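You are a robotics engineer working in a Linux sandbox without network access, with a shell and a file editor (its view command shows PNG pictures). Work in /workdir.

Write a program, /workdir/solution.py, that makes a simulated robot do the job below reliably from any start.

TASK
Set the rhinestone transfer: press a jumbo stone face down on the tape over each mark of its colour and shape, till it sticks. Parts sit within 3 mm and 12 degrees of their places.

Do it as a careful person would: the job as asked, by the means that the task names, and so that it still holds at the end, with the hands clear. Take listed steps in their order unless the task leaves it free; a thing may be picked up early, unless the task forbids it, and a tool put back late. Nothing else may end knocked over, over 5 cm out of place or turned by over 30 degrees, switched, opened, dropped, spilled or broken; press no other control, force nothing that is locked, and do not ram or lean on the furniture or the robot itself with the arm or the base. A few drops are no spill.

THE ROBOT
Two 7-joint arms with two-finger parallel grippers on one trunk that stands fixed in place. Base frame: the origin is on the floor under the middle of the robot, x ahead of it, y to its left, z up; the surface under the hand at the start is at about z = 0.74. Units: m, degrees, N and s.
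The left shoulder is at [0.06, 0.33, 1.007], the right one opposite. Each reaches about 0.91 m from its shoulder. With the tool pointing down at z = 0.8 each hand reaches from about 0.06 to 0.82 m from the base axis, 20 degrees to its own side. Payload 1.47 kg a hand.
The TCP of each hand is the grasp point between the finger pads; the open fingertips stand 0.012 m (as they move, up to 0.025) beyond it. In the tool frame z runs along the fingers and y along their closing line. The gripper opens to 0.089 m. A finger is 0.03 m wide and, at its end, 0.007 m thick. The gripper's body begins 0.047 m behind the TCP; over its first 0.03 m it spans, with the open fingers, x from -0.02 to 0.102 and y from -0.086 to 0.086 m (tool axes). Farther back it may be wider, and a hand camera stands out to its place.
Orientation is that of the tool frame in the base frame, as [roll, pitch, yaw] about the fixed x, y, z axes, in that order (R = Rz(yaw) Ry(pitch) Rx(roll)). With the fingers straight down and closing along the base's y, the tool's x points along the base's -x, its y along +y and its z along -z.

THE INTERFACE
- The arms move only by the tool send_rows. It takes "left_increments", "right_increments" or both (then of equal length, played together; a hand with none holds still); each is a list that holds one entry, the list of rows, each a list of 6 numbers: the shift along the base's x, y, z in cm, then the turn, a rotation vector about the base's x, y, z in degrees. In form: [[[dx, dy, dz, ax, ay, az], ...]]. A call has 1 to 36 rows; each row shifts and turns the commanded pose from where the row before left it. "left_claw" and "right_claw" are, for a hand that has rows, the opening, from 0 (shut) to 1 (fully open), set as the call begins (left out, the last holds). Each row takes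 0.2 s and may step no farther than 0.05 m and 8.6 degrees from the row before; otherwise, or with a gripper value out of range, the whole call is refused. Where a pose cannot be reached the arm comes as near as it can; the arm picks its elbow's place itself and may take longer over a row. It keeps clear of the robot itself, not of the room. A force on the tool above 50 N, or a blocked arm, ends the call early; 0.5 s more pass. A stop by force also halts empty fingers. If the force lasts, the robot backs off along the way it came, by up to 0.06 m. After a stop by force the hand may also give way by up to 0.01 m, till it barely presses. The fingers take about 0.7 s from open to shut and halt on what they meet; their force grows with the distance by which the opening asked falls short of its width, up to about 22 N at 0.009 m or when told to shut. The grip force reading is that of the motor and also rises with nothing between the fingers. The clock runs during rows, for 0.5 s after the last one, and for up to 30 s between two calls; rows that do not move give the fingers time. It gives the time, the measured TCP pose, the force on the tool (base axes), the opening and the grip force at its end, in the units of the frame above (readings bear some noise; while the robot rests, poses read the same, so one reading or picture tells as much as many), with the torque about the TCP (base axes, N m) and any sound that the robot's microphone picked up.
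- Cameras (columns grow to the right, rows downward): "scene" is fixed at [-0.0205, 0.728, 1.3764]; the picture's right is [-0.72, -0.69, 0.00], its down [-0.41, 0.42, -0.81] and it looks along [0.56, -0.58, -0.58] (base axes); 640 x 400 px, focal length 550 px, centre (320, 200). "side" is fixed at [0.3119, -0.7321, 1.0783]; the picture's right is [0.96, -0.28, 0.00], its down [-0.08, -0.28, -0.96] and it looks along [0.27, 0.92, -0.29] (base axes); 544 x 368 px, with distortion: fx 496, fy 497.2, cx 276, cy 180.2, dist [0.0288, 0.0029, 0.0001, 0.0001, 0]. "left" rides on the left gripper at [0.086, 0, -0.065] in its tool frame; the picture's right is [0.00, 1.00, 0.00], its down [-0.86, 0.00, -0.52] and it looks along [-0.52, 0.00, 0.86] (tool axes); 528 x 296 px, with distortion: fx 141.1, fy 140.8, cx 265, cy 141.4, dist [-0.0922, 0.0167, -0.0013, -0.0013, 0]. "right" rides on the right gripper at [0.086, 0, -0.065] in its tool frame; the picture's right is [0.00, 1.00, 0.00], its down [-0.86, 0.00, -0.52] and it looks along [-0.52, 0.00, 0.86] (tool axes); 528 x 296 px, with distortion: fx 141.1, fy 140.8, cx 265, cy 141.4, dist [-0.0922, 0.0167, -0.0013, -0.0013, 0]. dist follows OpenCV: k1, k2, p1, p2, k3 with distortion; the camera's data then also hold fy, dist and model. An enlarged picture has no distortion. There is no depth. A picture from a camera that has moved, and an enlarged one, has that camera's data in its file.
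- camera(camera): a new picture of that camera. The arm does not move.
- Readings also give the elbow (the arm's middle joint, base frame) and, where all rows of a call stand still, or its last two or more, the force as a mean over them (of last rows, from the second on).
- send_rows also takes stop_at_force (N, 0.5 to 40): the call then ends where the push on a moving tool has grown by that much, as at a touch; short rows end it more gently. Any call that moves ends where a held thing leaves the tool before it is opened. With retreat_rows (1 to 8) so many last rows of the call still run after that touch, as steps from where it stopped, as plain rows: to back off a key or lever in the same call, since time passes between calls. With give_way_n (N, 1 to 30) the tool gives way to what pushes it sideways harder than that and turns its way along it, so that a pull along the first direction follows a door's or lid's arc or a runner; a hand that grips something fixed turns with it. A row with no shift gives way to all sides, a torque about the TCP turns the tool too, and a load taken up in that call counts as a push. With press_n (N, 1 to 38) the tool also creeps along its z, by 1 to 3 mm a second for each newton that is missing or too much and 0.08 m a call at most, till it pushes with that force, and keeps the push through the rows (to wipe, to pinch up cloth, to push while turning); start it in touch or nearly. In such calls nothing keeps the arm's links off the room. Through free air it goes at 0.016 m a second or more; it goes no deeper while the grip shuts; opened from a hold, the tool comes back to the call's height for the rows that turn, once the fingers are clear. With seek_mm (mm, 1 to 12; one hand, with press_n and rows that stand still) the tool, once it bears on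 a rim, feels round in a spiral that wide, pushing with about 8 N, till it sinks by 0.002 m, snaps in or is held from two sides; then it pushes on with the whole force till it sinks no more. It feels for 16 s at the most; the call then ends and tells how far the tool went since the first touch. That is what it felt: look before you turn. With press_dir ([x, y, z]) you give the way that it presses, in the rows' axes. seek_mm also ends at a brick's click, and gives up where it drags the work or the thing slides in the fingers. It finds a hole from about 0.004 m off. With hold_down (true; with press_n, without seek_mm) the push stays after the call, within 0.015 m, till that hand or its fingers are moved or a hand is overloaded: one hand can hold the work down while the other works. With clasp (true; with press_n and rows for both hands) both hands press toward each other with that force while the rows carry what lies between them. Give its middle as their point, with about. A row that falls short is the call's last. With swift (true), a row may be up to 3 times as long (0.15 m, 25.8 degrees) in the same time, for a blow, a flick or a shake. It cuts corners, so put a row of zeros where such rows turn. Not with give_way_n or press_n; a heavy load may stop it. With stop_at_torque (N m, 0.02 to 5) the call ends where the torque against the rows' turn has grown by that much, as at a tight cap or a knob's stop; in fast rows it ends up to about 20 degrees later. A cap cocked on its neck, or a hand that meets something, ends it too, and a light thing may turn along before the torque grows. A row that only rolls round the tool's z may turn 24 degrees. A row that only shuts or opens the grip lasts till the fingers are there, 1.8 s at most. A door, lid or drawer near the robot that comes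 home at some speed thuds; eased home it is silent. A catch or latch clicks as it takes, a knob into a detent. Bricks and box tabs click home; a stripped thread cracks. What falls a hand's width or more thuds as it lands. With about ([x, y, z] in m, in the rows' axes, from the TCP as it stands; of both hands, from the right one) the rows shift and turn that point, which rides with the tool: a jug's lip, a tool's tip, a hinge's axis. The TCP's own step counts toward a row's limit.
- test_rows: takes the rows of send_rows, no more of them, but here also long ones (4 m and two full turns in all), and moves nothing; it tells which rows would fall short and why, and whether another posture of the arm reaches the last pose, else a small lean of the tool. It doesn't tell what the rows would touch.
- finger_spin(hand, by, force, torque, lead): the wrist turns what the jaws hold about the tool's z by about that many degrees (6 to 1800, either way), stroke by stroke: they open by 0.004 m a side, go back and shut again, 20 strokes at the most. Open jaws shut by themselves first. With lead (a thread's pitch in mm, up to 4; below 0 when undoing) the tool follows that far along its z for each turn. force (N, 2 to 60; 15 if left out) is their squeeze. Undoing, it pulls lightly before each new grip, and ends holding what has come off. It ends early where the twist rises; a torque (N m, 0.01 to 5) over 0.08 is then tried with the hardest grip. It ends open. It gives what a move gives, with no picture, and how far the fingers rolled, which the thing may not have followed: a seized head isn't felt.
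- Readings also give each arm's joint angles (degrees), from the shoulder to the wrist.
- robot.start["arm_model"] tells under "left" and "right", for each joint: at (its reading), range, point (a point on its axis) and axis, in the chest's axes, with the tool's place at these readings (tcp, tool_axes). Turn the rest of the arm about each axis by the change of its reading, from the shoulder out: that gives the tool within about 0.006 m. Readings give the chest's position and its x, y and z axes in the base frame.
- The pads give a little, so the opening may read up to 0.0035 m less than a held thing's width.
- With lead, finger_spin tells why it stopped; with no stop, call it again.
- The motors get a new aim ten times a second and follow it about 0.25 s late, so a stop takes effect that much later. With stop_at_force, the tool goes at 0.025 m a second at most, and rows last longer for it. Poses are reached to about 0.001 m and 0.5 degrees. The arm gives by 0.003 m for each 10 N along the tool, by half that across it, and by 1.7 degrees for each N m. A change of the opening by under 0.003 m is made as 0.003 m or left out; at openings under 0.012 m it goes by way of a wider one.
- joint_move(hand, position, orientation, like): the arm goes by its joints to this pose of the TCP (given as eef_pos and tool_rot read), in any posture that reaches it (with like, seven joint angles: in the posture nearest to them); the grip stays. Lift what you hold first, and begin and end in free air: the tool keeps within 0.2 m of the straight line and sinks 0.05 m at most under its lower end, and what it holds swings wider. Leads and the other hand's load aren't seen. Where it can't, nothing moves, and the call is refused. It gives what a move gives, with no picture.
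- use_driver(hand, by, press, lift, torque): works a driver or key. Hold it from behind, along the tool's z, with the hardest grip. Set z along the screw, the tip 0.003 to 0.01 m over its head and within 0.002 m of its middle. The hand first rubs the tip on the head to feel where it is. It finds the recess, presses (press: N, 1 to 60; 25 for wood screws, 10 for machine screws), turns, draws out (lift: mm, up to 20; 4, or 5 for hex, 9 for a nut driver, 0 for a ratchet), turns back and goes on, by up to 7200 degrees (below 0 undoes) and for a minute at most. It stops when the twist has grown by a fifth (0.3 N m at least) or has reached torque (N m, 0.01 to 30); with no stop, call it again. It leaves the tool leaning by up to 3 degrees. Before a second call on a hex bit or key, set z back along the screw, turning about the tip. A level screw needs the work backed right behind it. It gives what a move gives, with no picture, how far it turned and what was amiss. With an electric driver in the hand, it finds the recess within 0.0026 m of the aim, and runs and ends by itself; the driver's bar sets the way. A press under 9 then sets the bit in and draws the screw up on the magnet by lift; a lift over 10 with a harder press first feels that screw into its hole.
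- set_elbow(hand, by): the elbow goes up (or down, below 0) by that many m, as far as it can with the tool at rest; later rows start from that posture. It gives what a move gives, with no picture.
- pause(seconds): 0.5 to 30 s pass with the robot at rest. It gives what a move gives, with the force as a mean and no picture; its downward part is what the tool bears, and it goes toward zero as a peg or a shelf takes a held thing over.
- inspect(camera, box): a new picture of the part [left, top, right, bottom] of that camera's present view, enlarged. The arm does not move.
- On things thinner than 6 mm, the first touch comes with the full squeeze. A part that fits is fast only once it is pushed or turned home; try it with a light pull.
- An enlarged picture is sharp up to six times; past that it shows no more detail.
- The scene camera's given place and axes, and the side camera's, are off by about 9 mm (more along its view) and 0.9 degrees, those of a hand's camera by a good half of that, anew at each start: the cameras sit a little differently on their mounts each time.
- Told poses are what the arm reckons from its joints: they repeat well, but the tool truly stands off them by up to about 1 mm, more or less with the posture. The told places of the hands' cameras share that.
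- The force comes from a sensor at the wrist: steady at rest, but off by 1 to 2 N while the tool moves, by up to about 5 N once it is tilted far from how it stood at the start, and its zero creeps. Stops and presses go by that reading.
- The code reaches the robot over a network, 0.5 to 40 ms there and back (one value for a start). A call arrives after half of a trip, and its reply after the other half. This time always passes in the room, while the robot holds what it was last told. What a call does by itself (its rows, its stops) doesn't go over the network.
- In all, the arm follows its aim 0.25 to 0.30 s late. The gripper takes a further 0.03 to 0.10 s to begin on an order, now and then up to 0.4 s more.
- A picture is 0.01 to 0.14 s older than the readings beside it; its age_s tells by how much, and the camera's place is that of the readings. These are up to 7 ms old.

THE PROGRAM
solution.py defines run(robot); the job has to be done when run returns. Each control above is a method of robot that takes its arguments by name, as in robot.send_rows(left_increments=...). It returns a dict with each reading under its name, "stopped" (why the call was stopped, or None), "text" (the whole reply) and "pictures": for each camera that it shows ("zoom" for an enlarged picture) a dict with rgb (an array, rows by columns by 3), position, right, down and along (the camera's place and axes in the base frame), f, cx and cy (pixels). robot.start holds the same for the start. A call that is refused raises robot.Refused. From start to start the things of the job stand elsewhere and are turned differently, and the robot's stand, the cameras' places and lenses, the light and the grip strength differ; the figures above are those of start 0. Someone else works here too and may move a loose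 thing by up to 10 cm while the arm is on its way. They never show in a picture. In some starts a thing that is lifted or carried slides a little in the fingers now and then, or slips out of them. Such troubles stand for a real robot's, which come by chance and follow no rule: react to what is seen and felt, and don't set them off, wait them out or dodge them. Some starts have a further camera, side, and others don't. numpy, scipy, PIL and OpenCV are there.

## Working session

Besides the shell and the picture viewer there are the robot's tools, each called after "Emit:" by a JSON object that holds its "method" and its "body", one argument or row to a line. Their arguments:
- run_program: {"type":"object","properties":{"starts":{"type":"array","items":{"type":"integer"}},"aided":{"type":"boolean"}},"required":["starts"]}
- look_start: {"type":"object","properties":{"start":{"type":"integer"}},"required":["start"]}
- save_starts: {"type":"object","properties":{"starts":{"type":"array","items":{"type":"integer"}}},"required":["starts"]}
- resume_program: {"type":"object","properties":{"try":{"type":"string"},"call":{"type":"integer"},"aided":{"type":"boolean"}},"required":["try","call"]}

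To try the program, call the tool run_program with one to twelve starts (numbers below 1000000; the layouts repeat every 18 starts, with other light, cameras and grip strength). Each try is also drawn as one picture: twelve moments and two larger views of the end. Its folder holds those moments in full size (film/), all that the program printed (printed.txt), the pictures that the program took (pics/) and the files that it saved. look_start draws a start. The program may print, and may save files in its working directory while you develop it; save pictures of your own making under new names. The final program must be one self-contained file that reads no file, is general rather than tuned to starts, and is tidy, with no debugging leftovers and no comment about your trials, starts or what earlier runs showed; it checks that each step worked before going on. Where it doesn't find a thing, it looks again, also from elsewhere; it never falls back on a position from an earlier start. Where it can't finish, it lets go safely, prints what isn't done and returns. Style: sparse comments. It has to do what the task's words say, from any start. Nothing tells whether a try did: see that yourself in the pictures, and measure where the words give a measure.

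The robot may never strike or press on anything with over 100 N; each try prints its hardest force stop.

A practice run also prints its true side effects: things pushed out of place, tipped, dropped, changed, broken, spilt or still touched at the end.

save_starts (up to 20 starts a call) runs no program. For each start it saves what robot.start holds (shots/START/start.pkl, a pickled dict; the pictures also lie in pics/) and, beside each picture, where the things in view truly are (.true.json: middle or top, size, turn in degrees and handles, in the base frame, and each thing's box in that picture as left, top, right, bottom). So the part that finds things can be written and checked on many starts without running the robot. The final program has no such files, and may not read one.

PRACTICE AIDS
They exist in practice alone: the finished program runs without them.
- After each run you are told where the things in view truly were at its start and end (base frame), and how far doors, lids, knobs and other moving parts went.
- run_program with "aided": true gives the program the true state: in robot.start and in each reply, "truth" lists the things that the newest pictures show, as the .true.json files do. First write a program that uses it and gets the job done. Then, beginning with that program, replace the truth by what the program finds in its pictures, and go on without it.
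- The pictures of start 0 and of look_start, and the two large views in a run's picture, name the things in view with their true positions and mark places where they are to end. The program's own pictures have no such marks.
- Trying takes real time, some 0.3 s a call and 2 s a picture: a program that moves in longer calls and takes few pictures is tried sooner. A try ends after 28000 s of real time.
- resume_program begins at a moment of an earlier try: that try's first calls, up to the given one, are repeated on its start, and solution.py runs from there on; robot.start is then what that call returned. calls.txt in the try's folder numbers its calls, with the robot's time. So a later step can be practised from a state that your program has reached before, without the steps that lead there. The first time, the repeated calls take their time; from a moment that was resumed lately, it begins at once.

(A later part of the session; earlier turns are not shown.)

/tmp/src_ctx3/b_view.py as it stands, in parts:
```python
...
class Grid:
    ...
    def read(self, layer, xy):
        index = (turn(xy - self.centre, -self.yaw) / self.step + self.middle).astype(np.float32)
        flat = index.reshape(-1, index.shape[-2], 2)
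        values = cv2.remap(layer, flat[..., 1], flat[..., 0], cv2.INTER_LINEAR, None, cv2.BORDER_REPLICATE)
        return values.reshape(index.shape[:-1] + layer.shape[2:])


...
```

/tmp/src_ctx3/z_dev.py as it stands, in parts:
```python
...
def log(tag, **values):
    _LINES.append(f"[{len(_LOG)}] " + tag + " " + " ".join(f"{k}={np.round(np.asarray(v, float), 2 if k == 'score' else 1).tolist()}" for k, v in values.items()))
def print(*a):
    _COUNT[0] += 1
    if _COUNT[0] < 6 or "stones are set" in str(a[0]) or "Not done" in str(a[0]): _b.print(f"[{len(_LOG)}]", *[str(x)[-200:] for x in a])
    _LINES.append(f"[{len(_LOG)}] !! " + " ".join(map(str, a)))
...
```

Emit:
{"method": "run_program", "body": {
  "starts": [13,0,1,3],
  "aided": true
}}

```text
start 13: the program ran to its end; ended at 1330 s after 1082 calls; force stops 0; side effects: none; picture: runs/026_start13/film.png
truly, at the start (base frame, m): pattern board middle [0.665, -0.015, 0.746], turned -90.0 degrees; jumbo orange stone middle [0.484, 0.022, 0.744], turned -25.0 degrees; jumbo orange stone middle [0.573, -0.348, 0.744], turned 28.0 degrees; jumbo orange stone middle [0.83, -0.21, 0.744], turned 148.0 degrees; jumbo orange stone middle [0.443, -0.215, 0.744], turned -63.0 degrees; jumbo orange stone middle [0.511, -0.18, 0.744], turned -131.0 degrees; jumbo orange stone middle [0.626, -0.211, 0.748], turned 133.0 degrees; jumbo orange stone middle [0.706, -0.191, 0.744], turned 109.0 degrees; jumbo orange stone middle [0.553, -0.242, 0.744], turned -21.0 degrees; jumbo blue stone middle [0.84, 0.331, 0.744], turned -92.0 degrees; jumbo blue stone middle [0.714, 0.407, 0.744], turned -45.0 degrees; jumbo blue stone middle [0.404, 0.233, 0.744], turned -151.0 degrees; jumbo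 blue stone middle [0.663, 0.189, 0.748], turned 28.0 degrees; jumbo blue stone middle [0.479, 0.175, 0.744], turned 42.0 degrees; jumbo blue stone middle [0.552, 0.365, 0.744], turned 146.0 degrees; jumbo blue stone middle [0.564, 0.315, 0.744], turned 164.0 degrees
truly, at the end (base frame, m): pattern board middle [0.689, -0.015, 0.746], turned -90.0 degrees; jumbo orange stone middle [0.696, -0.063, 0.756], turned -137.0 degrees; jumbo orange stone middle [0.732, -0.09, 0.756], turned 47.0 degrees; jumbo orange stone middle [0.733, -0.036, 0.756], turned 66.0 degrees; jumbo orange stone middle [0.679, -0.09, 0.756], turned -59.0 degrees; jumbo orange stone middle [0.653, -0.09, 0.756], turned -131.0 degrees; jumbo orange stone middle [0.733, -0.063, 0.756], turned 46.0 degrees; jumbo orange stone middle [0.696, -0.036, 0.756], turned 109.0 degrees; jumbo orange stone middle [0.707, -0.09, 0.757], turned -9.0 degrees; jumbo blue stone middle [0.649, 0.061, 0.757], turned 36.0 degrees; jumbo blue stone middle [0.67, 0.043, 0.757], turned 94.0 degrees; jumbo blue stone middle [0.652, 0.002, 0.756], turned -166.0 degrees; jumbo blue stone middle [0.734, 0.029, 0.756], turned 133.0 degrees; jumbo blue stone middle [0.679, 0.002, 0.757], turned 41.0 degrees; jumbo blue stone middle [0.706, 0.002, 0.756], turned 122.0 degrees; jumbo blue stone middle [0.699, 0.055, 0.756], turned -140.0 degrees
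[286] All 20 stones are set.
[413] kick review board=[23.0, 1.0, 0.2] control=1.0 moved=[0.4, 0.4, 0.4, 0.2, 0.3, 0.5, 0.3, 0.3, 0.3, 0.4, 0.3, 0.4, 0.3, 0.3, 0.3, 0.4, 0.4, 0.3, 0.4, 0.4, 1.4]

start 0: the program ran to its end; ended at 1226 s after 1060 calls; force stops 0; side effects: none; picture: runs/026_start0/film.png
truly, at the start (base frame, m): pattern board middle [0.565, 0.085, 0.746], turned -90.0 degrees; jumbo orange stone middle [0.422, 0.043, 0.744], turned 66.0 degrees; jumbo orange stone middle [0.765, -0.195, 0.744], turned 132.0 degrees; jumbo orange stone middle [0.635, -0.086, 0.744], turned 88.0 degrees; jumbo orange stone middle [0.72, -0.077, 0.744], turned -96.0 degrees; jumbo orange stone middle [0.348, -0.196, 0.744], turned 41.0 degrees; jumbo orange stone middle [0.412, -0.084, 0.744], turned 87.0 degrees; jumbo orange stone middle [0.715, -0.157, 0.744], turned 136.0 degrees; jumbo orange stone middle [0.443, -0.176, 0.744], turned 71.0 degrees; jumbo blue stone middle [0.609, 0.391, 0.744], turned 7.0 degrees; jumbo blue stone middle [0.317, 0.233, 0.744], turned 140.0 degrees; jumbo blue stone middle [0.394, 0.163, 0.744], turned 104.0 degrees; jumbo blue stone middle [0.438, 0.342, 0.744], turned -88.0 degrees; jumbo blue stone middle [0.48, 0.488, 0.744], turned -2.0 degrees; jumbo blue stone middle [0.372, 0.301, 0.744], turned -106.0 degrees; jumbo blue stone middle [0.565, 0.289, 0.748], turned -15.0 degrees
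truly, at the end (base frame, m): pattern board middle [0.589, 0.086, 0.746], turned -90.0 degrees; jumbo orange stone middle [0.608, 0.011, 0.756], turned 66.0 degrees; jumbo orange stone middle [0.633, 0.065, 0.756], turned 124.0 degrees; jumbo orange stone middle [0.597, 0.039, 0.757], turned -4.0 degrees; jumbo orange stone middle [0.596, 0.066, 0.756], turned -180.0 degrees; jumbo orange stone middle [0.581, 0.011, 0.756], turned 36.0 degrees; jumbo orange stone middle [0.635, 0.011, 0.756], turned 75.0 degrees; jumbo orange stone middle [0.634, 0.037, 0.757], turned 52.0 degrees; jumbo orange stone middle [0.553, 0.011, 0.757], turned 71.0 degrees; jumbo blue stone middle [0.633, 0.129, 0.756], turned 55.0 degrees; jumbo blue stone middle [0.608, 0.103, 0.757], turned 124.0 degrees; jumbo blue stone middle [0.552, 0.103, 0.757], turned 112.0 degrees; jumbo blue stone middle [0.634, 0.103, 0.756], turned -107.0 degrees; jumbo blue stone middle [0.591, 0.13, 0.757], turned 46.0 degrees; jumbo blue stone middle [0.58, 0.103, 0.756], turned -118.0 degrees; jumbo blue stone middle [0.599, 0.155, 0.757], turned 40.0 degrees
[94] A blue round stone is 2.3 mm and 0 degrees off.
[284] All 20 stones are set.
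[411] kick review board=[24.4, 0.8, -0.2] control=1.0 moved=[0.1, 0.1, 0.0, 0.1, 0.1, 0.1, 0.0, 0.0, 0.1, 0.2, 0.3, 0.2, 0.2, 0.2, 0.2, 0.1, 0.1, 0.2, 0.2, 0.2, 0.9]

start 1: the program ran to its end; ended at 1206 s after 1039 calls; force stops 0; side effects: none; picture: runs/026_start1/film.png
truly, at the start (base frame, m): pattern board middle [0.565, -0.065, 0.746], turned -90.0 degrees; jumbo orange stone middle [0.433, -0.046, 0.744], turned 57.0 degrees; jumbo orange stone middle [0.638, -0.215, 0.744], turned -51.0 degrees; jumbo orange stone middle [0.741, -0.221, 0.744], turned -74.0 degrees; jumbo orange stone middle [0.702, -0.41, 0.744], turned 150.0 degrees; jumbo orange stone middle [0.361, -0.204, 0.744], turned -78.0 degrees; jumbo orange stone middle [0.723, -0.181, 0.744], turned 80.0 degrees; jumbo orange stone middle [0.418, -0.269, 0.744], turned 94.0 degrees; jumbo orange stone middle [0.752, -0.348, 0.744], turned 135.0 degrees; jumbo blue stone middle [0.413, 0.114, 0.744], turned 81.0 degrees; jumbo blue stone middle [0.541, 0.345, 0.744], turned -154.0 degrees; jumbo blue stone middle [0.638, 0.308, 0.744], turned -108.0 degrees; jumbo blue stone middle [0.485, 0.331, 0.744], turned 136.0 degrees; jumbo blue stone middle [0.345, 0.141, 0.744], turned -13.0 degrees; jumbo blue stone middle [0.462, 0.156, 0.744], turned -129.0 degrees; jumbo blue stone middle [0.519, 0.263, 0.749], turned -150.0 degrees
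truly, at the end (base frame, m): pattern board middle [0.587, -0.065, 0.746], turned -91.0 degrees; jumbo orange stone middle [0.604, -0.141, 0.757], turned 41.0 degrees; jumbo orange stone middle [0.632, -0.141, 0.756], turned -44.0 degrees; jumbo orange stone middle [0.594, -0.087, 0.756], turned -154.0 degrees; jumbo orange stone middle [0.594, -0.114, 0.756], turned 90.0 degrees; jumbo orange stone middle [0.577, -0.141, 0.756], turned -83.0 degrees; jumbo orange stone middle [0.631, -0.114, 0.756], turned -4.0 degrees; jumbo orange stone middle [0.551, -0.14, 0.756], turned 101.0 degrees; jumbo orange stone middle [0.632, -0.087, 0.756], turned 82.0 degrees; jumbo blue stone middle [0.577, -0.049, 0.756], turned 93.0 degrees; jumbo blue stone middle [0.598, 0.004, 0.757], turned -106.0 degrees; jumbo blue stone middle [0.625, 0.003, 0.757], turned -125.0 degrees; jumbo blue stone middle [0.55, -0.049, 0.756], turned 112.0 degrees; jumbo blue stone middle [0.604, -0.049, 0.757], turned -14.0 degrees; jumbo blue stone middle [0.632, -0.049, 0.756], turned -129.0 degrees; jumbo blue stone middle [0.59, -0.022, 0.756], turned -79.0 degrees
[281] All 20 stones are set.
[408] kick review board=[23.6, -0.2, -0.7] control=1.0 moved=[0.1, 0.3, 0.1, 0.1, 0.1, 0.4, 0.2, 0.0, 0.1, 0.1, 0.0, 0.1, 0.1, 0.0, 0.0, 0.1, 0.1, 0.1, 0.1, 0.0, 1.6]

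start 3: the program ran to its end; ended at 1303 s after 1111 calls; force stops 0; side effects: none; picture: runs/026_start3/film.png
truly, at the start (base frame, m): pattern board middle [0.565, -0.015, 0.746], turned -90.0 degrees; jumbo orange stone middle [0.429, 0.035, 0.744], turned -47.0 degrees; jumbo orange stone middle [0.73, -0.107, 0.744], turned -60.0 degrees; jumbo orange stone middle [0.34, -0.103, 0.744], turned 29.0 degrees; jumbo orange stone middle [0.395, -0.101, 0.744], turned 64.0 degrees; jumbo orange stone middle [0.644, -0.317, 0.744], turned 123.0 degrees; jumbo orange stone middle [0.734, -0.16, 0.744], turned -29.0 degrees; jumbo orange stone middle [0.586, -0.348, 0.744], turned -68.0 degrees; jumbo orange stone middle [0.721, -0.327, 0.744], turned -164.0 degrees; jumbo blue stone middle [0.656, 0.353, 0.744], turned 11.0 degrees; jumbo blue stone middle [0.834, 0.202, 0.744], turned 173.0 degrees; jumbo blue stone middle [0.458, 0.244, 0.744], turned -76.0 degrees; jumbo blue stone middle [0.369, 0.031, 0.744], turned -6.0 degrees; jumbo blue stone middle [0.699, -0.004, 0.744], turned 26.0 degrees; jumbo blue stone middle [0.534, 0.205, 0.748], turned 88.0 degrees; jumbo blue stone middle [0.737, 0.043, 0.744], turned 100.0 degrees
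truly, at the end (base frame, m): pattern board middle [0.588, -0.015, 0.746], turned -90.0 degrees; jumbo orange stone middle [0.633, -0.09, 0.756], turned -48.0 degrees; jumbo orange stone middle [0.632, -0.037, 0.756], turned -138.0 degrees; jumbo orange stone middle [0.606, -0.09, 0.756], turned 10.0 degrees; jumbo orange stone middle [0.579, -0.09, 0.756], turned 52.0 degrees; jumbo orange stone middle [0.595, -0.064, 0.756], turned 78.0 degrees; jumbo orange stone middle [0.595, -0.037, 0.757], turned -109.0 degrees; jumbo orange stone middle [0.552, -0.09, 0.756], turned -12.0 degrees; jumbo orange stone middle [0.633, -0.065, 0.756], turned 123.0 degrees; jumbo blue stone middle [0.599, 0.054, 0.756], turned 62.0 degrees; jumbo blue stone middle [0.549, 0.062, 0.756], turned -35.0 degrees; jumbo blue stone middle [0.606, 0.001, 0.757], turned -83.0 degrees; jumbo blue stone middle [0.552, 0.002, 0.756], turned 17.0 degrees; jumbo blue stone middle [0.625, 0.054, 0.756], turned 33.0 degrees; jumbo blue stone middle [0.591, 0.028, 0.757], turned 175.0 degrees; jumbo blue stone middle [0.569, 0.043, 0.756], turned 97.0 degrees
[173] Trying again: the fingers did not get hold of a orange round stone.
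[176] Trying again: a orange round stone is not where it was.
[319] All 20 stones are set.
[446] kick review board=[21.2, -0.4, -0.2] control=1.0 moved=[0.1, 0.2, 0.1, 0.2, 0.2, 0.2, 0.2, 0.1, 0.2, 0.3, 0.1, 0.1, 0.1, 0.2, 0.1, 0.0, 0.1, 0.1, 0.2, 0.2, 2.6]
```

```bash
cd /workdir; cat > st.py <<'E'
import sys,re,ast,glob,numpy as np
for f in sorted(glob.glob(f'runs/{sys.argv[1]}*/log.txt')):
    L=open(f).read().split('\n'); D={}
    for l in L:
        if ' !! ' in l or ' survey ' in l or not l: continue
        D.setdefault(l.split()[1],[]).append({k:ast.literal_eval(v) for k,v in re.findall(r'(\w+)=(\[.*?\]|[-\d.]+)',l)})
    g=lambda t,k: np.array([d[k] for d in D.get(t,[]) if k in d])
    print(f[5:-8],'takes',len(D['take']),'draws',len(D.get('draw',[])),'surveys',sum(' survey ' in l for l in L),'minroom',g('take','room').min(),'maxlean',g('take','lean').max(),'| press f',g('press','f').min(),g('press','f').max(),'z',g('press','z').min(),g('press','z').max(),'side',np.hypot(*g('press','side').T).max().round(1),
      '| layroom',g('lay','room').min(),'chk',np.hypot(*g('check','err').T).max().round(1),'rev',[max(d['err']) for d in D.get('review',[])][:2],[d['angle'] for d in D.get('review',[])][1:2])
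    if len(sys.argv)>2:
        for l in L:
            if ' !! ' in l and 'stones are set' not in l: print('    ',l[:150])
E
python3 st.py 026; grep -n -A3 -B1 " draw " runs/026_*/log.txt | cut -c1-250; grep -B5 -A6 "2.3 mm" runs/026_start0/log.txt | cut -c1-200
```

```text
026_start0 takes 23 draws 0 surveys 2 minroom 3.1 maxlean 16.0 | press f 3.1 5.8 z -0.8 -0.2 side 2.8 | layroom 2.4 chk 2.3 rev [1.6, 1.6] [[-7.0, 1.6]]
026_start1 takes 22 draws 0 surveys 2 minroom 5.5 maxlean 12.0 | press f 3.0 5.9 z -1.5 -0.1 side 3.0 | layroom 2.7 chk 1.2 rev [1.5, 1.5] [[-0.0, 0.3]]
026_start13 takes 25 draws 1 surveys 2 minroom -6.2 maxlean 35.0 | press f 3.2 5.6 z -0.8 -0.1 side 3.1 | layroom 2.7 chk 1.6 rev [1.1, 0.9] [[-0.1, 1.6]]
026_start3 takes 24 draws 0 surveys 3 minroom 4.9 maxlean 20.0 | press f 3.0 7.3 z -1.4 -0.7 side 4.0 | layroom 2.7 chk 1.6 rev [1.2, 1.1] [[1.5, 0.1]]
runs/026_start13/log.txt-95-[179] take l green drop n=18.0 xy=[823.5, 222.9] z=749.0 yaw=12.0 ahead=-4.0 direct=0.0 lean=15.0 room=-6.2 skew=2.1 j=[7.3, 49.6] t=824.7
runs/026_start13/log.txt:96:[179] draw xy=[823.5, 222.9] goal=[806.8, 247.8]
runs/026_start13/log.txt-97-[179] press f=5.0 idle=-0.3 z=-0.1 xy=[-15.5, 22.3] side=[-0.8, -1.7] lean=19.7
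runs/026_start13/log.txt-98-[182] take l green drop n=18.0 xy=[899.2, 253.4] z=749.0 yaw=164.0 ahead=8.0 direct=0.0 lean=35.0 room=20.0 skew=12.3 j=[-20.6, 46.6] t=847.0
runs/026_start13/log.txt-99-[185] take l green drop n=18.0 xy=[448.9, 115.2] z=749.0 yaw=128.0 ahead=0.0 direct=1.0 lean=0.0 room=20.0 skew=10.7 j=[19.8, 128.8] t=883.5
[92] hover mark=[0.1, -0.1] score=[0.79, 0.53] held=[-2.0, -0.8] angle=35.9
[92] lay dz=2.5 arm=[-0.3, -0.5] miss=[2.0, -0.5] f=0.4 yaw=0.0 j=[16.7, 102.4] room=6.8
[92] lay dz=-0.2 arm=[0.0, 0.3] miss=[-0.2, 0.3] f=0.1 yaw=0.0 j=[16.8, 103.0] room=7.0
[92] press f=4.6 idle=0.2 z=-0.6 xy=[-0.1, -0.4] side=[-2.8, 0.5] lean=6.0
[94] check err=[2.0, 1.1] angle=-89.8 score=0.52
[94] !! A blue round stone is 2.3 mm and 0 degrees off.
[96] take l blue round n=6.0 xy=[602.0, 154.6] z=761.0 yaw=0.0 ahead=-2.0 direct=1.0 lean=0.0 room=5.1 skew=0.0 j=[18.1, 107.0] t=331.7
[99] hover mark=[0.1, 0.6] score=[0.8, 0.54] held=[-0.1, 0.1] angle=0.0
[99] lay dz=0.1 arm=[-0.1, 0.2] miss=[0.0, 0.2] f=0.4 yaw=0.0 j=[18.3, 102.8] room=7.9
[99] press f=3.7 idle=0.1 z=-0.5 xy=[0.2, -0.2] side=[-2.2, 0.5] lean=6.0
[101] check err=[0.4, 0.3] angle=-90.1 score=0.52
[103] take l blue round n=7.0 xy=[608.9, 391.1] z=749.0 yaw=60.0 ahead=-4.0 direct=1.0 lean=0.0 room=3.1 skew=0.0 j=[10.8, 111.7] t=364.6
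```

```bash
cd /workdir && sed -n 100,112p runs/026_start13/log.txt | cut -c1-200; grep -A5 "green" runs/026_start0/log.txt | grep -v survey | cut -c1-170 | head -14; grep -B2 -A3 "did not get hold" runs/026_start3/log.txt | cut -c1-220
```

```text
[188] hover mark=[-0.3, 0.0] score=[0.78, 0.4] held=[0.1, 0.0] angle=-0.0
[188] lay dz=0.2 arm=[-0.4, -0.5] miss=[-0.5, -0.7] f=0.2 yaw=259.2 j=[-11.1, 87.1] room=3.4
[188] press f=3.9 idle=-0.3 z=-0.4 xy=[0.0, -0.3] side=[-2.1, 0.1] lean=6.0
[190] check err=[-0.8, 0.1] angle=-0.0 score=0.73
[192] take l green drop n=19.0 xy=[806.7, 245.0] z=749.0 yaw=12.0 ahead=0.0 direct=0.0 lean=9.0 room=5.9 skew=2.1 j=[28.0, 48.9] t=928.4
[195] take l green drop n=19.0 xy=[459.2, 113.6] z=749.0 yaw=172.0 ahead=0.0 direct=1.0 lean=0.0 room=20.0 skew=2.9 j=[49.0, 133.6] t=953.7
[198] hover mark=[0.2, -0.5] score=[0.72, 0.51] held=[-0.5, -0.4] angle=-0.3
[198] lay dz=-0.7 arm=[-0.2, 0.4] miss=[-0.0, -0.2] f=-0.1 yaw=107.7 j=[31.5, 76.2] room=14.9
[198] press f=5.6 idle=-0.5 z=-0.5 xy=[-0.1, 0.2] side=[-2.3, 1.3] lean=6.0
[200] check err=[0.5, 0.3] angle=0.4 score=0.76
[243] review err=[0.0, 0.4, 0.3, 0.4, 0.5, 0.9, 0.7, 0.9, 1.1, 0.3, 0.3, 0.8, 1.0, 0.5, 0.5, 0.3, 0.3, 0.4, 0.8, 0.3] angle=[0.0, 0.3]
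[243] press f=4.6 idle=0.6 z=-0.8 xy=[0.8, -0.1] side=[-2.2, -1.7] lean=6.0
[243] press f=3.5 idle=0.7 z=-0.6 xy=[-0.0, 0.3] side=[-1.9, -1.4] lean=6.0
[183] take l green drop n=18.0 xy=[433.5, 215.5] z=749.0 yaw=16.0 ahead=0.0 direct=1.0 lean=0.0 room=12.0 skew=8.9 j=[19.2, 140.3] t=796.0
[186] hover mark=[-0.6, -0.8] score=[0.73, 0.51] held=[0.1, 0.1] angle=6.6
[186] lay dz=-0.2 arm=[-0.2, -0.1] miss=[-0.3, -0.3] f=1.2 yaw=74.8 j=[15.8, 123.9] room=3.3
[186] press f=4.9 idle=0.2 z=-0.6 xy=[0.3, 0.2] side=[-1.9, 0.3] lean=6.0
[188] check err=[-0.8, -0.3] angle=-7.1 score=0.69
[190] take l green drop n=19.0 xy=[727.6, -9.2] z=749.0 yaw=24.0 ahead=-4.0 direct=0.0 lean=16.0 room=20.0 skew=7.7 j=[25.6, 46.8] t=833.3
[193] take l green drop n=19.0 xy=[401.1, -15.5] z=749.0 yaw=344.0 ahead=0.0 direct=1.0 lean=0.0 room=20.0 skew=4.1 j=[41.5, 119.3] t=858.4
[196] hover mark=[-0.4, -0.1] score=[0.64, 0.46] held=[-0.9, 0.0] angle=-1.5
[196] lay dz=-0.0 arm=[-0.0, 0.7] miss=[0.0, 0.7] f=0.1 yaw=107.8 j=[12.9, 117.7] room=15.7
[196] press f=4.4 idle=0.1 z=-0.8 xy=[0.5, 0.3] side=[-2.0, 0.6] lean=6.0
[198] check err=[0.7, 0.1] angle=0.2 score=0.69
[241] review err=[1.6, 0.7, 0.8, 0.7, 0.6, 0.5, 0.7, 0.4, 0.1, 0.2, 0.8, 0.6, 0.5, 0.5, 1.2, 0.5, 1.5, 0.8, 0.4, 0.7] angle=[-7.0, 0.1]
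[170] check err=[-0.1, -0.3] angle=-89.9 score=0.67
[172] take r orange round n=17.0 xy=[728.5, -107.0] z=749.0 yaw=0.0 ahead=2.0 direct=1.0 lean=0.0 room=20.0 skew=0.0 j=[-1.0, 59.7] t=763.4
[173] !! Trying again: the fingers did not get hold of a orange round stone.
[176] !! Trying again: a orange round stone is not where it was.
[209] survey gd5(353,99,0) gd3(791,236,0) od6(569,-79,6) od1(594,-82,12) od1(539,-98,12) or3(711,-46,0) pr6(599,-240,4) pr6(527,-279,5) pr4(680,156,4)
[211] take r orange round n=17.0 xy=[710.0, -46.4] z=749.0 yaw=4.0 ahead=2.0 direct=1.0 lean=0.0 room=20.0 skew=0.0 j=[-0.7, 47.9] t=824.4
```

Emit:
{"method": "run_program", "body": {
  "starts": [5,6,7,8,9,10],
  "aided": true
}}

```text
start 5: the program ran to its end; ended at 1257 s after 1046 calls; force stops 0; side effects: none; picture: runs/027_start5/film.png
truly, at the start (base frame, m): pattern board middle [0.565, -0.065, 0.746], turned -90.0 degrees; jumbo orange stone middle [0.698, -0.136, 0.744], turned -170.0 degrees; jumbo orange stone middle [0.41, -0.108, 0.744], turned -7.0 degrees; jumbo orange stone middle [0.592, -0.337, 0.748], turned -8.0 degrees; jumbo orange stone middle [0.405, 0.002, 0.744], turned -65.0 degrees; jumbo orange stone middle [0.716, -0.228, 0.744], turned -162.0 degrees; jumbo orange stone middle [0.669, -0.411, 0.744], turned 104.0 degrees; jumbo orange stone middle [0.425, -0.363, 0.744], turned 22.0 degrees; jumbo orange stone middle [0.348, -0.181, 0.744], turned 21.0 degrees; jumbo blue stone middle [0.317, 0.171, 0.744], turned -93.0 degrees; jumbo blue stone middle [0.436, 0.278, 0.744], turned 124.0 degrees; jumbo blue stone middle [0.532, 0.206, 0.748], turned -99.0 degrees; jumbo blue stone middle [0.708, -0.026, 0.744], turned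 -162.0 degrees; jumbo blue stone middle [0.494, 0.245, 0.744], turned 5.0 degrees; jumbo blue stone middle [0.354, 0.082, 0.744], turned 171.0 degrees; jumbo blue stone middle [0.729, -0.071, 0.744], turned 21.0 degrees
truly, at the end (base frame, m): pattern board middle [0.589, -0.065, 0.746], turned -90.0 degrees; jumbo orange stone middle [0.634, -0.087, 0.756], turned 101.0 degrees; jumbo orange stone middle [0.634, -0.141, 0.756], turned -19.0 degrees; jumbo orange stone middle [0.596, -0.115, 0.756], turned -79.0 degrees; jumbo orange stone middle [0.553, -0.14, 0.756], turned -89.0 degrees; jumbo orange stone middle [0.596, -0.086, 0.756], turned 125.0 degrees; jumbo orange stone middle [0.633, -0.113, 0.756], turned 56.0 degrees; jumbo orange stone middle [0.607, -0.141, 0.756], turned 46.0 degrees; jumbo orange stone middle [0.58, -0.141, 0.757], turned 13.0 degrees; jumbo blue stone middle [0.633, -0.049, 0.757], turned -97.0 degrees; jumbo blue stone middle [0.606, -0.049, 0.757], turned 112.0 degrees; jumbo blue stone middle [0.592, -0.021, 0.756], turned -19.0 degrees; jumbo blue stone middle [0.57, -0.007, 0.756], turned 174.0 degrees; jumbo blue stone middle [0.553, -0.049, 0.757], turned -19.0 degrees; jumbo blue stone middle [0.579, -0.049, 0.756], turned -173.0 degrees; jumbo blue stone middle [0.633, -0.023, 0.756], turned 117.0 degrees
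[283] All 20 stones are set.
[410] kick review board=[21.8, -1.0, -0.1] control=1.0 moved=[0.2, 0.1, 0.2, 0.2, 0.2, 0.3, 0.3, 0.2, 0.2, 0.3, 0.1, 0.2, 0.3, 0.2, 0.2, 0.2, 0.1, 0.2, 0.2, 0.2, 1.1]

start 6: the program ran to its end; ended at 1227 s after 1041 calls; force stops 0; side effects: none; picture: runs/027_start6/film.png
truly, at the start (base frame, m): pattern board middle [0.565, 0.035, 0.746], turned -90.0 degrees; jumbo orange stone middle [0.704, -0.025, 0.744], turned 76.0 degrees; jumbo orange stone middle [0.731, -0.292, 0.744], turned -7.0 degrees; jumbo orange stone middle [0.363, -0.084, 0.744], turned -123.0 degrees; jumbo orange stone middle [0.701, 0.049, 0.744], turned -123.0 degrees; jumbo orange stone middle [0.727, -0.154, 0.744], turned -65.0 degrees; jumbo orange stone middle [0.463, -0.247, 0.744], turned -158.0 degrees; jumbo orange stone middle [0.381, -0.184, 0.744], turned -75.0 degrees; jumbo orange stone middle [0.652, -0.293, 0.744], turned 141.0 degrees; jumbo blue stone middle [0.565, 0.244, 0.748], turned -146.0 degrees; jumbo blue stone middle [0.571, 0.359, 0.744], turned -93.0 degrees; jumbo blue stone middle [0.791, 0.29, 0.744], turned 96.0 degrees; jumbo blue stone middle [0.415, 0.299, 0.744], turned -154.0 degrees; jumbo blue stone middle [0.42, -0.042, 0.744], turned 145.0 degrees; jumbo blue stone middle [0.838, 0.263, 0.744], turned -17.0 degrees; jumbo blue stone middle [0.517, 0.296, 0.749], turned 77.0 degrees
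truly, at the end (base frame, m): pattern board middle [0.588, 0.035, 0.746], turned -91.0 degrees; jumbo orange stone middle [0.633, -0.015, 0.756], turned -21.0 degrees; jumbo orange stone middle [0.633, -0.041, 0.756], turned 13.0 degrees; jumbo orange stone middle [0.632, 0.014, 0.756], turned 1.0 degrees; jumbo orange stone middle [0.595, 0.014, 0.756], turned -32.0 degrees; jumbo orange stone middle [0.595, -0.013, 0.756], turned -149.0 degrees; jumbo orange stone middle [0.578, -0.04, 0.757], turned -147.0 degrees; jumbo orange stone middle [0.551, -0.04, 0.757], turned -75.0 degrees; jumbo orange stone middle [0.605, -0.04, 0.756], turned 157.0 degrees; jumbo blue stone middle [0.599, 0.104, 0.756], turned -79.0 degrees; jumbo blue stone middle [0.592, 0.079, 0.756], turned -73.0 degrees; jumbo blue stone middle [0.569, 0.094, 0.756], turned 71.0 degrees; jumbo blue stone middle [0.633, 0.051, 0.756], turned -178.0 degrees; jumbo blue stone middle [0.626, 0.104, 0.757], turned 172.0 degrees; jumbo blue stone middle [0.55, 0.112, 0.757], turned 123.0 degrees; jumbo blue stone middle [0.552, 0.052, 0.756], turned 54.0 degrees
[181] A green drop stone is 0.5 mm and 9 degrees off.
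[281] All 20 stones are set.
[408] kick review board=[22.8, 1.9, -0.4] control=1.0 moved=[0.2, 0.1, 0.1, 0.1, 0.1, 0.1, 0.1, 0.0, 0.1, 0.1, 0.2, 0.0, 0.1, 0.1, 0.2, 0.1, 0.2, 0.1, 0.0, 0.2, 1.9]

start 7: the program ran to its end; ended at 1285 s after 1121 calls; force stops 0; side effects: none; picture: runs/027_start7/film.png
truly, at the start (base frame, m): pattern board middle [0.489, -0.032, 0.746], turned -2.0 degrees; jumbo orange stone middle [0.727, -0.128, 0.744], turned -176.0 degrees; jumbo orange stone middle [0.476, -0.161, 0.744], turned 91.0 degrees; jumbo orange stone middle [0.726, -0.358, 0.744], turned -175.0 degrees; jumbo orange stone middle [0.363, -0.189, 0.744], turned -170.0 degrees; jumbo orange stone middle [0.646, -0.138, 0.744], turned -52.0 degrees; jumbo orange stone middle [0.626, -0.28, 0.748], turned -48.0 degrees; jumbo orange stone middle [0.63, -0.184, 0.744], turned 139.0 degrees; jumbo orange stone middle [0.716, -0.267, 0.744], turned 2.0 degrees; jumbo blue stone middle [0.401, 0.102, 0.744], turned -111.0 degrees; jumbo blue stone middle [0.589, 0.365, 0.744], turned -173.0 degrees; jumbo blue stone middle [0.522, 0.405, 0.744], turned -84.0 degrees; jumbo blue stone middle [0.339, 0.129, 0.744], turned 152.0 degrees; jumbo blue stone middle [0.664, 0.02, 0.744], turned 82.0 degrees; jumbo blue stone middle [0.527, 0.203, 0.748], turned 83.0 degrees; jumbo blue stone middle [0.728, -0.078, 0.744], turned -109.0 degrees
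truly, at the end (base frame, m): pattern board middle [0.513, -0.031, 0.746], turned -2.0 degrees; jumbo orange stone middle [0.537, 0.012, 0.757], turned -172.0 degrees; jumbo orange stone middle [0.589, -0.016, 0.756], turned -5.0 degrees; jumbo orange stone middle [0.535, -0.025, 0.756], turned -155.0 degrees; jumbo orange stone middle [0.59, 0.01, 0.756], turned -166.0 degrees; jumbo orange stone middle [0.562, -0.026, 0.757], turned -53.0 degrees; jumbo orange stone middle [0.589, -0.045, 0.756], turned -121.0 degrees; jumbo orange stone middle [0.587, -0.071, 0.756], turned 51.0 degrees; jumbo orange stone middle [0.563, 0.012, 0.756], turned 14.0 degrees; jumbo blue stone middle [0.496, -0.041, 0.757], turned -8.0 degrees; jumbo blue stone middle [0.444, -0.018, 0.757], turned 143.0 degrees; jumbo blue stone middle [0.496, -0.067, 0.757], turned -24.0 degrees; jumbo blue stone middle [0.497, -0.013, 0.756], turned -104.0 degrees; jumbo blue stone middle [0.445, 0.008, 0.757], turned 178.0 degrees; jumbo blue stone middle [0.47, -0.027, 0.756], turned 78.0 degrees; jumbo blue stone middle [0.435, -0.069, 0.757], turned 113.0 degrees
[104] Trying again: a blue round stone is not where it was.
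[106] Trying again: a blue round stone is not where it was.
[233] A green drop stone is 0.3 mm and 8 degrees off.
[328] All 20 stones are set.
[455] kick review board=[22.7, -1.0, -0.2] control=1.0 moved=[0.0, 0.2, 0.1, 0.1, 0.2, 0.0, 0.1, 0.1, 0.1, 0.0, 0.0, 0.1, 0.0, 0.1, 0.1, 0.1, 0.1, 0.0, 0.1, 2.1, 2.7]

start 8: the program ran to its end; ended at 1170 s after 1023 calls; force stops 0; side effects: none; picture: runs/027_start8/film.png
truly, at the start (base frame, m): pattern board middle [0.565, 0.035, 0.746], turned -90.0 degrees; jumbo orange stone middle [0.706, -0.018, 0.744], turned -59.0 degrees; jumbo orange stone middle [0.631, -0.306, 0.744], turned -155.0 degrees; jumbo orange stone middle [0.716, -0.154, 0.744], turned 11.0 degrees; jumbo orange stone middle [0.4, -0.12, 0.744], turned -12.0 degrees; jumbo orange stone middle [0.451, -0.169, 0.744], turned 12.0 degrees; jumbo orange stone middle [0.395, -0.044, 0.744], turned -120.0 degrees; jumbo orange stone middle [0.369, -0.211, 0.744], turned 20.0 degrees; jumbo orange stone middle [0.537, -0.14, 0.748], turned -58.0 degrees; jumbo blue stone middle [0.302, 0.125, 0.744], turned -74.0 degrees; jumbo blue stone middle [0.46, 0.383, 0.744], turned 67.0 degrees; jumbo blue stone middle [0.686, 0.328, 0.744], turned 179.0 degrees; jumbo blue stone middle [0.361, 0.189, 0.744], turned 108.0 degrees; jumbo blue stone middle [0.573, 0.185, 0.744], turned -153.0 degrees; jumbo blue stone middle [0.435, 0.142, 0.744], turned -70.0 degrees; jumbo blue stone middle [0.36, 0.141, 0.744], turned 127.0 degrees
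truly, at the end (base frame, m): pattern board middle [0.588, 0.037, 0.746], turned -90.0 degrees; jumbo orange stone middle [0.633, 0.015, 0.757], turned -159.0 degrees; jumbo orange stone middle [0.633, -0.011, 0.756], turned 174.0 degrees; jumbo orange stone middle [0.595, 0.016, 0.756], turned -77.0 degrees; jumbo orange stone middle [0.58, -0.038, 0.757], turned -24.0 degrees; jumbo orange stone middle [0.634, -0.038, 0.757], turned 9.0 degrees; jumbo orange stone middle [0.553, -0.039, 0.756], turned -139.0 degrees; jumbo orange stone middle [0.607, -0.039, 0.756], turned 24.0 degrees; jumbo orange stone middle [0.596, -0.012, 0.757], turned -153.0 degrees; jumbo blue stone middle [0.606, 0.053, 0.756], turned -74.0 degrees; jumbo blue stone middle [0.552, 0.053, 0.757], turned 39.0 degrees; jumbo blue stone middle [0.568, 0.095, 0.757], turned 152.0 degrees; jumbo blue stone middle [0.579, 0.053, 0.757], turned 116.0 degrees; jumbo blue stone middle [0.634, 0.081, 0.756], turned -160.0 degrees; jumbo blue stone middle [0.592, 0.08, 0.756], turned 22.0 degrees; jumbo blue stone middle [0.634, 0.054, 0.756], turned 136.0 degrees
[274] All 20 stones are set.
[401] kick review board=[23.3, 1.3, 0.3] control=1.0 moved=[0.1, 0.2, 0.1, 0.0, 0.0, 0.1, 0.0, 0.1, 0.0, 0.0, 0.2, 0.1, 0.0, 0.1, 0.1, 0.1, 0.0, 0.1, 0.0, 0.1, 1.0]

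start 9: the program ran to its end; ended at 2136 s after 1821 calls; force stops 0; side effects: none; picture: runs/027_start9/film.png
truly, at the start (base frame, m): pattern board middle [0.587, -0.064, 0.746], turned -90.0 degrees; jumbo orange stone middle [0.422, -0.094, 0.744], turned -60.0 degrees; jumbo orange stone middle [0.463, -0.343, 0.744], turned 123.0 degrees; jumbo orange stone middle [0.392, -0.376, 0.744], turned -49.0 degrees; jumbo orange stone middle [0.38, -0.112, 0.744], turned -80.0 degrees; jumbo orange stone middle [0.723, -0.071, 0.744], turned -81.0 degrees; jumbo orange stone middle [0.398, -0.198, 0.744], turned -86.0 degrees; jumbo orange stone middle [0.548, -0.263, 0.748], turned 144.0 degrees; jumbo orange stone middle [0.352, -0.192, 0.744], turned -135.0 degrees; jumbo blue stone middle [0.52, 0.288, 0.744], turned 148.0 degrees; jumbo blue stone middle [0.494, 0.244, 0.744], turned 62.0 degrees; jumbo blue stone middle [0.599, 0.318, 0.744], turned -121.0 degrees; jumbo blue stone middle [0.346, 0.225, 0.744], turned 119.0 degrees; jumbo blue stone middle [0.593, 0.22, 0.749], turned 57.0 degrees; jumbo blue stone middle [0.413, 0.268, 0.744], turned 121.0 degrees; jumbo blue stone middle [0.452, 0.082, 0.744], turned 34.0 degrees
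truly, at the end (base frame, m): pattern board middle [0.612, -0.063, 0.746], turned -90.0 degrees; jumbo orange stone middle [0.656, -0.112, 0.756], turned -163.0 degrees; jumbo orange stone middle [0.618, -0.112, 0.757], turned 52.0 degrees; jumbo orange stone middle [0.657, -0.138, 0.756], turned -21.0 degrees; jumbo orange stone middle [0.575, -0.138, 0.757], turned -95.0 degrees; jumbo orange stone middle [0.656, -0.086, 0.756], turned -176.0 degrees; jumbo orange stone middle [0.603, -0.139, 0.757], turned -93.0 degrees; jumbo orange stone middle [0.619, -0.085, 0.756], turned 58.0 degrees; jumbo orange stone middle [0.629, -0.139, 0.756], turned -142.0 degrees; jumbo blue stone middle [0.576, -0.046, 0.757], turned -123.0 degrees; jumbo blue stone middle [0.602, -0.047, 0.756], turned 39.0 degrees; jumbo blue stone middle [0.622, 0.007, 0.756], turned -65.0 degrees; jumbo blue stone middle [0.629, -0.047, 0.756], turned 105.0 degrees; jumbo blue stone middle [0.649, 0.005, 0.757], turned 56.0 degrees; jumbo blue stone middle [0.658, -0.047, 0.756], turned 110.0 degrees; jumbo blue stone middle [0.615, -0.02, 0.756], turned 127.0 degrees
[181] A green drop stone is 1.1 mm and 16 degrees off.
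[188] A green drop stone is 0.4 mm and 11 degrees off.
[197] A green drop stone is 1.2 mm and 13 degrees off.
[206] A green drop stone is 0.3 mm and 16 degrees off.
[213] A green drop stone is 0.7 mm and 11 degrees off.
[543] All 20 stones are set.
[670] kick review board=[22.2, 2.1, 0.3] control=1.0 moved=[0.1, 0.2, 0.3, 0.3, 0.2, 0.4, 0.3, 0.4, 0.3, 0.2, 0.1, 0.2, 0.2, 0.2, 0.2, 0.3, 0.3, 0.3, 0.2, 0.2, 1.4]

start 10: the program ran to its end; ended at 1790 s after 1506 calls; force stops 0; side effects: none; picture: runs/027_start10/film.png
truly, at the start (base frame, m): pattern board middle [0.565, -0.015, 0.746], turned -90.0 degrees; jumbo orange stone middle [0.638, -0.323, 0.744], turned 33.0 degrees; jumbo orange stone middle [0.567, -0.345, 0.744], turned 80.0 degrees; jumbo orange stone middle [0.412, -0.114, 0.744], turned -143.0 degrees; jumbo orange stone middle [0.745, -0.268, 0.744], turned 79.0 degrees; jumbo orange stone middle [0.401, -0.169, 0.744], turned -47.0 degrees; jumbo orange stone middle [0.728, -0.162, 0.744], turned -143.0 degrees; jumbo orange stone middle [0.458, -0.256, 0.744], turned 99.0 degrees; jumbo orange stone middle [0.426, -0.387, 0.744], turned 164.0 degrees; jumbo blue stone middle [0.556, 0.283, 0.748], turned -105.0 degrees; jumbo blue stone middle [0.426, 0.218, 0.744], turned -87.0 degrees; jumbo blue stone middle [0.735, -0.08, 0.744], turned 13.0 degrees; jumbo blue stone middle [0.581, 0.138, 0.744], turned 88.0 degrees; jumbo blue stone middle [0.714, 0.0, 0.744], turned 58.0 degrees; jumbo blue stone middle [0.615, 0.312, 0.744], turned -47.0 degrees; jumbo blue stone middle [0.404, 0.301, 0.744], turned 22.0 degrees
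truly, at the end (base frame, m): pattern board middle [0.587, -0.014, 0.746], turned -90.0 degrees; jumbo orange stone middle [0.594, -0.062, 0.757], turned -15.0 degrees; jumbo orange stone middle [0.551, -0.09, 0.756], turned -20.0 degrees; jumbo orange stone middle [0.577, -0.089, 0.756], turned -154.0 degrees; jumbo orange stone middle [0.631, -0.062, 0.756], turned -1.0 degrees; jumbo orange stone middle [0.604, -0.089, 0.756], turned -52.0 degrees; jumbo orange stone middle [0.594, -0.035, 0.756], turned 137.0 degrees; jumbo orange stone middle [0.632, -0.09, 0.756], turned 106.0 degrees; jumbo orange stone middle [0.632, -0.035, 0.757], turned 94.0 degrees; jumbo blue stone middle [0.55, 0.003, 0.756], turned -118.0 degrees; jumbo blue stone middle [0.604, 0.003, 0.757], turned -81.0 degrees; jumbo blue stone middle [0.633, 0.029, 0.756], turned -67.0 degrees; jumbo blue stone middle [0.59, 0.03, 0.756], turned 147.0 degrees; jumbo blue stone middle [0.567, 0.045, 0.756], turned 39.0 degrees; jumbo blue stone middle [0.597, 0.056, 0.757], turned 10.0 degrees; jumbo blue stone middle [0.632, 0.003, 0.756], turned 6.0 degrees
[121] Trying again: a orange round stone is not where it was.
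[173] Trying again: a orange round stone is not where it was.
[222] Trying again: the fingers have no room at a green drop mark with this grip.
[229] A green drop stone is 1.5 mm and 11 degrees off.
[236] A green drop stone is 1.0 mm and 9 degrees off.
[452] All 20 stones are set.
[579] kick review board=[23.8, 0.4, -0.6] control=1.0 moved=[0.2, 0.2, 0.2, 0.3, 0.1, 0.2, 0.2, 0.2, 0.1, 0.1, 0.2, 0.3, 0.2, 0.2, 0.2, 0.2, 0.2, 0.3, 0.1, 0.0, 2.7]
```

```bash
cd /workdir; python3 st.py 027; awk '/take . green/{f=1} f' runs/027_start9/log.txt | grep -v survey | head -48 | cut -c1-165
```

```text
027_start10 takes 30 draws 0 surveys 3 minroom 0.1 maxlean 26.0 | press f 2.9 6.2 z -0.9 -0.4 side 3.1 | layroom 0.1 chk 1.5 rev [1.3, 1.2] [[-1.2]]
027_start5 takes 22 draws 0 surveys 2 minroom 3.0 maxlean 27.0 | press f 3.0 6.7 z -1.4 -0.5 side 3.1 | layroom 3.0 chk 1.4 rev [1.5, 1.4] [[0.3, -1.7]]
027_start6 takes 22 draws 0 surveys 2 minroom 1.7 maxlean 17.0 | press f 3.2 5.3 z -1.5 -0.3 side 3.2 | layroom 3.4 chk 1.4 rev [1.3, 1.2] [[-3.2, 0.2]]
027_start7 takes 24 draws 0 surveys 3 minroom 5.6 maxlean 15.0 | press f 3.2 5.9 z -0.9 0.1 side 2.6 | layroom 3.3 chk 1.5 rev [1.3, 1.3] [[-7.3, -5.9]]
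027_start8 takes 21 draws 0 surveys 2 minroom 3.8 maxlean 14.0 | press f 3.0 5.9 z -0.9 -0.2 side 3.3 | layroom 2.8 chk 1.6 rev [1.5, 1.4] [[0.1, -2.0]]
027_start9 takes 34 draws 0 surveys 2 minroom 1.4 maxlean 13.0 | press f 2.8 5.4 z -0.8 -0.2 side 3.4 | layroom 2.7 chk 2.1 rev [1.2, 1.4] [[0.1]]
[176] take l green drop n=18.0 xy=[774.7, 228.3] z=749.0 yaw=272.0 ahead=0.0 direct=1.0 lean=3.0 room=20.0 skew=9.9 j=[-3.1, 48.9] t=769.0
[179] hover mark=[-0.2, -0.1] score=[0.83, 0.44] held=[0.5, -0.8] angle=12.9
[179] lay dz=-0.0 arm=[-0.8, -0.4] miss=[-0.8, -0.4] f=0.9 yaw=66.7 j=[-5.7, 98.4] room=3.3
[179] press f=3.9 idle=0.2 z=-0.2 xy=[0.0, -0.4] side=[-1.9, 1.0] lean=6.0
[181] check err=[-1.1, -0.2] angle=-16.1 score=0.71
[181] !! A green drop stone is 1.1 mm and 16 degrees off.
[183] take l green drop n=18.0 xy=[519.9, -36.5] z=761.0 yaw=68.0 ahead=0.0 direct=1.0 lean=0.0 room=1.9 skew=3.9 j=[10.3, 102.3] t=813.4
[186] hover mark=[-0.1, 0.1] score=[0.83, 0.45] held=[0.4, -0.0] angle=12.1
[186] lay dz=0.1 arm=[-0.1, 0.0] miss=[-0.1, 0.1] f=0.6 yaw=71.7 j=[-4.5, 98.4] room=3.6
[186] press f=3.0 idle=0.3 z=-0.6 xy=[0.4, 0.3] side=[-1.5, 1.0] lean=6.0
[188] check err=[-0.3, -0.3] angle=-11.1 score=0.66
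[188] !! A green drop stone is 0.4 mm and 11 degrees off.
[190] take l green drop n=18.0 xy=[520.7, -36.0] z=761.0 yaw=72.0 ahead=0.0 direct=1.0 lean=0.0 room=2.0 skew=4.4 j=[12.7, 102.3] t=849.0
[193] hover mark=[-0.2, 0.1] score=[0.83, 0.46] held=[0.7, 0.5] angle=14.2
[195] hover mark=[0.0, 0.0] score=[0.84, 0.49] held=[0.2, -0.0] angle=-1.0
[195] lay dz=-0.1 arm=[-0.1, -0.2] miss=[-0.2, -0.3] f=0.1 yaw=71.5 j=[-2.5, 98.1] room=3.5
[195] press f=5.0 idle=0.1 z=-0.6 xy=[0.5, -0.5] side=[-1.9, 1.6] lean=6.0
[197] check err=[-1.2, -0.2] angle=-12.9 score=0.67
[197] !! A green drop stone is 1.2 mm and 13 degrees off.
[199] take l green drop n=18.0 xy=[520.2, -36.4] z=761.0 yaw=72.0 ahead=0.0 direct=1.0 lean=0.0 room=2.3 skew=3.0 j=[14.3, 101.9] t=885.8
[202] hover mark=[-0.2, -0.8] score=[0.84, 0.45] held=[0.4, 0.5] angle=14.2
[204] hover mark=[-0.1, -0.1] score=[0.84, 0.44] held=[-0.1, 0.4] angle=2.0
[204] lay dz=-0.1 arm=[-0.4, 0.3] miss=[-0.5, 0.2] f=1.3 yaw=68.6 j=[0.9, 98.4] room=3.3
[204] press f=3.1 idle=0.1 z=-0.5 xy=[0.4, 0.1] side=[-1.2, 0.6] lean=6.0
[206] check err=[0.0, -0.3] angle=-16.0 score=0.67
[206] !! A green drop stone is 0.3 mm and 16 degrees off.
[208] take l green drop n=18.0 xy=[520.4, -35.7] z=761.0 yaw=68.0 ahead=0.0 direct=1.0 lean=0.0 room=2.1 skew=3.9 j=[17.3, 102.1] t=922.7
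[211] hover mark=[-0.1, -0.1] score=[0.83, 0.45] held=[0.3, -0.2] angle=10.7
[211] lay dz=0.1 arm=[0.3, -0.1] miss=[0.3, -0.0] f=0.2 yaw=73.2 j=[2.6, 98.0] room=3.6
[211] press f=3.5 idle=0.2 z=-0.4 xy=[0.3, -0.7] side=[-1.6, 1.4] lean=6.0
[213] check err=[-0.5, -0.6] angle=-10.6 score=0.67
[213] !! A green drop stone is 0.7 mm and 11 degrees off.
[215] take l green drop n=18.0 xy=[520.2, -35.8] z=761.0 yaw=72.0 ahead=0.0 direct=1.0 lean=0.0 room=2.0 skew=5.4 j=[19.8, 102.0] t=958.5
[218] hover mark=[0.0, 0.4] score=[0.83, 0.44] held=[0.7, 0.2] angle=12.0
[218] lay dz=-0.3 arm=[0.1, -0.2] miss=[-0.0, -0.6] f=0.2 yaw=71.4 j=[4.9, 98.3] room=3.6
[218] press f=3.7 idle=0.3 z=-0.4 xy=[0.2, 0.3] side=[-1.7, 1.2] lean=6.0
[220] check err=[-0.7, 0.0] angle=-11.1 score=0.69
[220] !! A green drop stone is 0.7 mm and 11 degrees off.
[222] take l green drop n=19.0 xy=[520.2, -36.2] z=761.0 yaw=76.0 ahead=0.0 direct=1.0 lean=0.0 room=2.6 skew=0.4 j=[22.2, 102.2] t=995.1
[225] hover mark=[-0.4, 0.2] score=[0.82, 0.53] held=[-1.9, 0.6] angle=10.4
[225] lay dz=0.2 arm=[-1.0, -1.3] miss=[-1.0, -1.5] f=0.1 yaw=277.2 j=[-28.7, 86.7] room=18.1
[225] lay dz=0.1 arm=[-0.7, -1.0] miss=[-0.7, -1.1] f=1.1 yaw=277.2 j=[-28.6, 86.7] room=18.0
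[225] press f=3.5 idle=0.1 z=-0.5 xy=[-0.3, -0.6] side=[-1.6, 0.8] lean=6.0
[227] check err=[-1.1, 1.0] angle=-8.6 score=0.61
[227] !! A green drop stone is 1.5 mm and 9 degrees off.
[229] take l green drop n=19.0 xy=[522.9, -94.0] z=761.0 yaw=92.0 ahead=0.0 direct=1.0 lean=0.0 room=17.6 skew=5.5 j=[24.7, 78.7] t=1046.8
[232] hover mark=[-0.1, 0.1] score=[0.81, 0.43] held=[2.0, 0.8] angle=-165.0
[234] hover mark=[-0.2, 0.4] score=[0.83, 0.63] held=[-1.5, -1.0] angle=165.1
```

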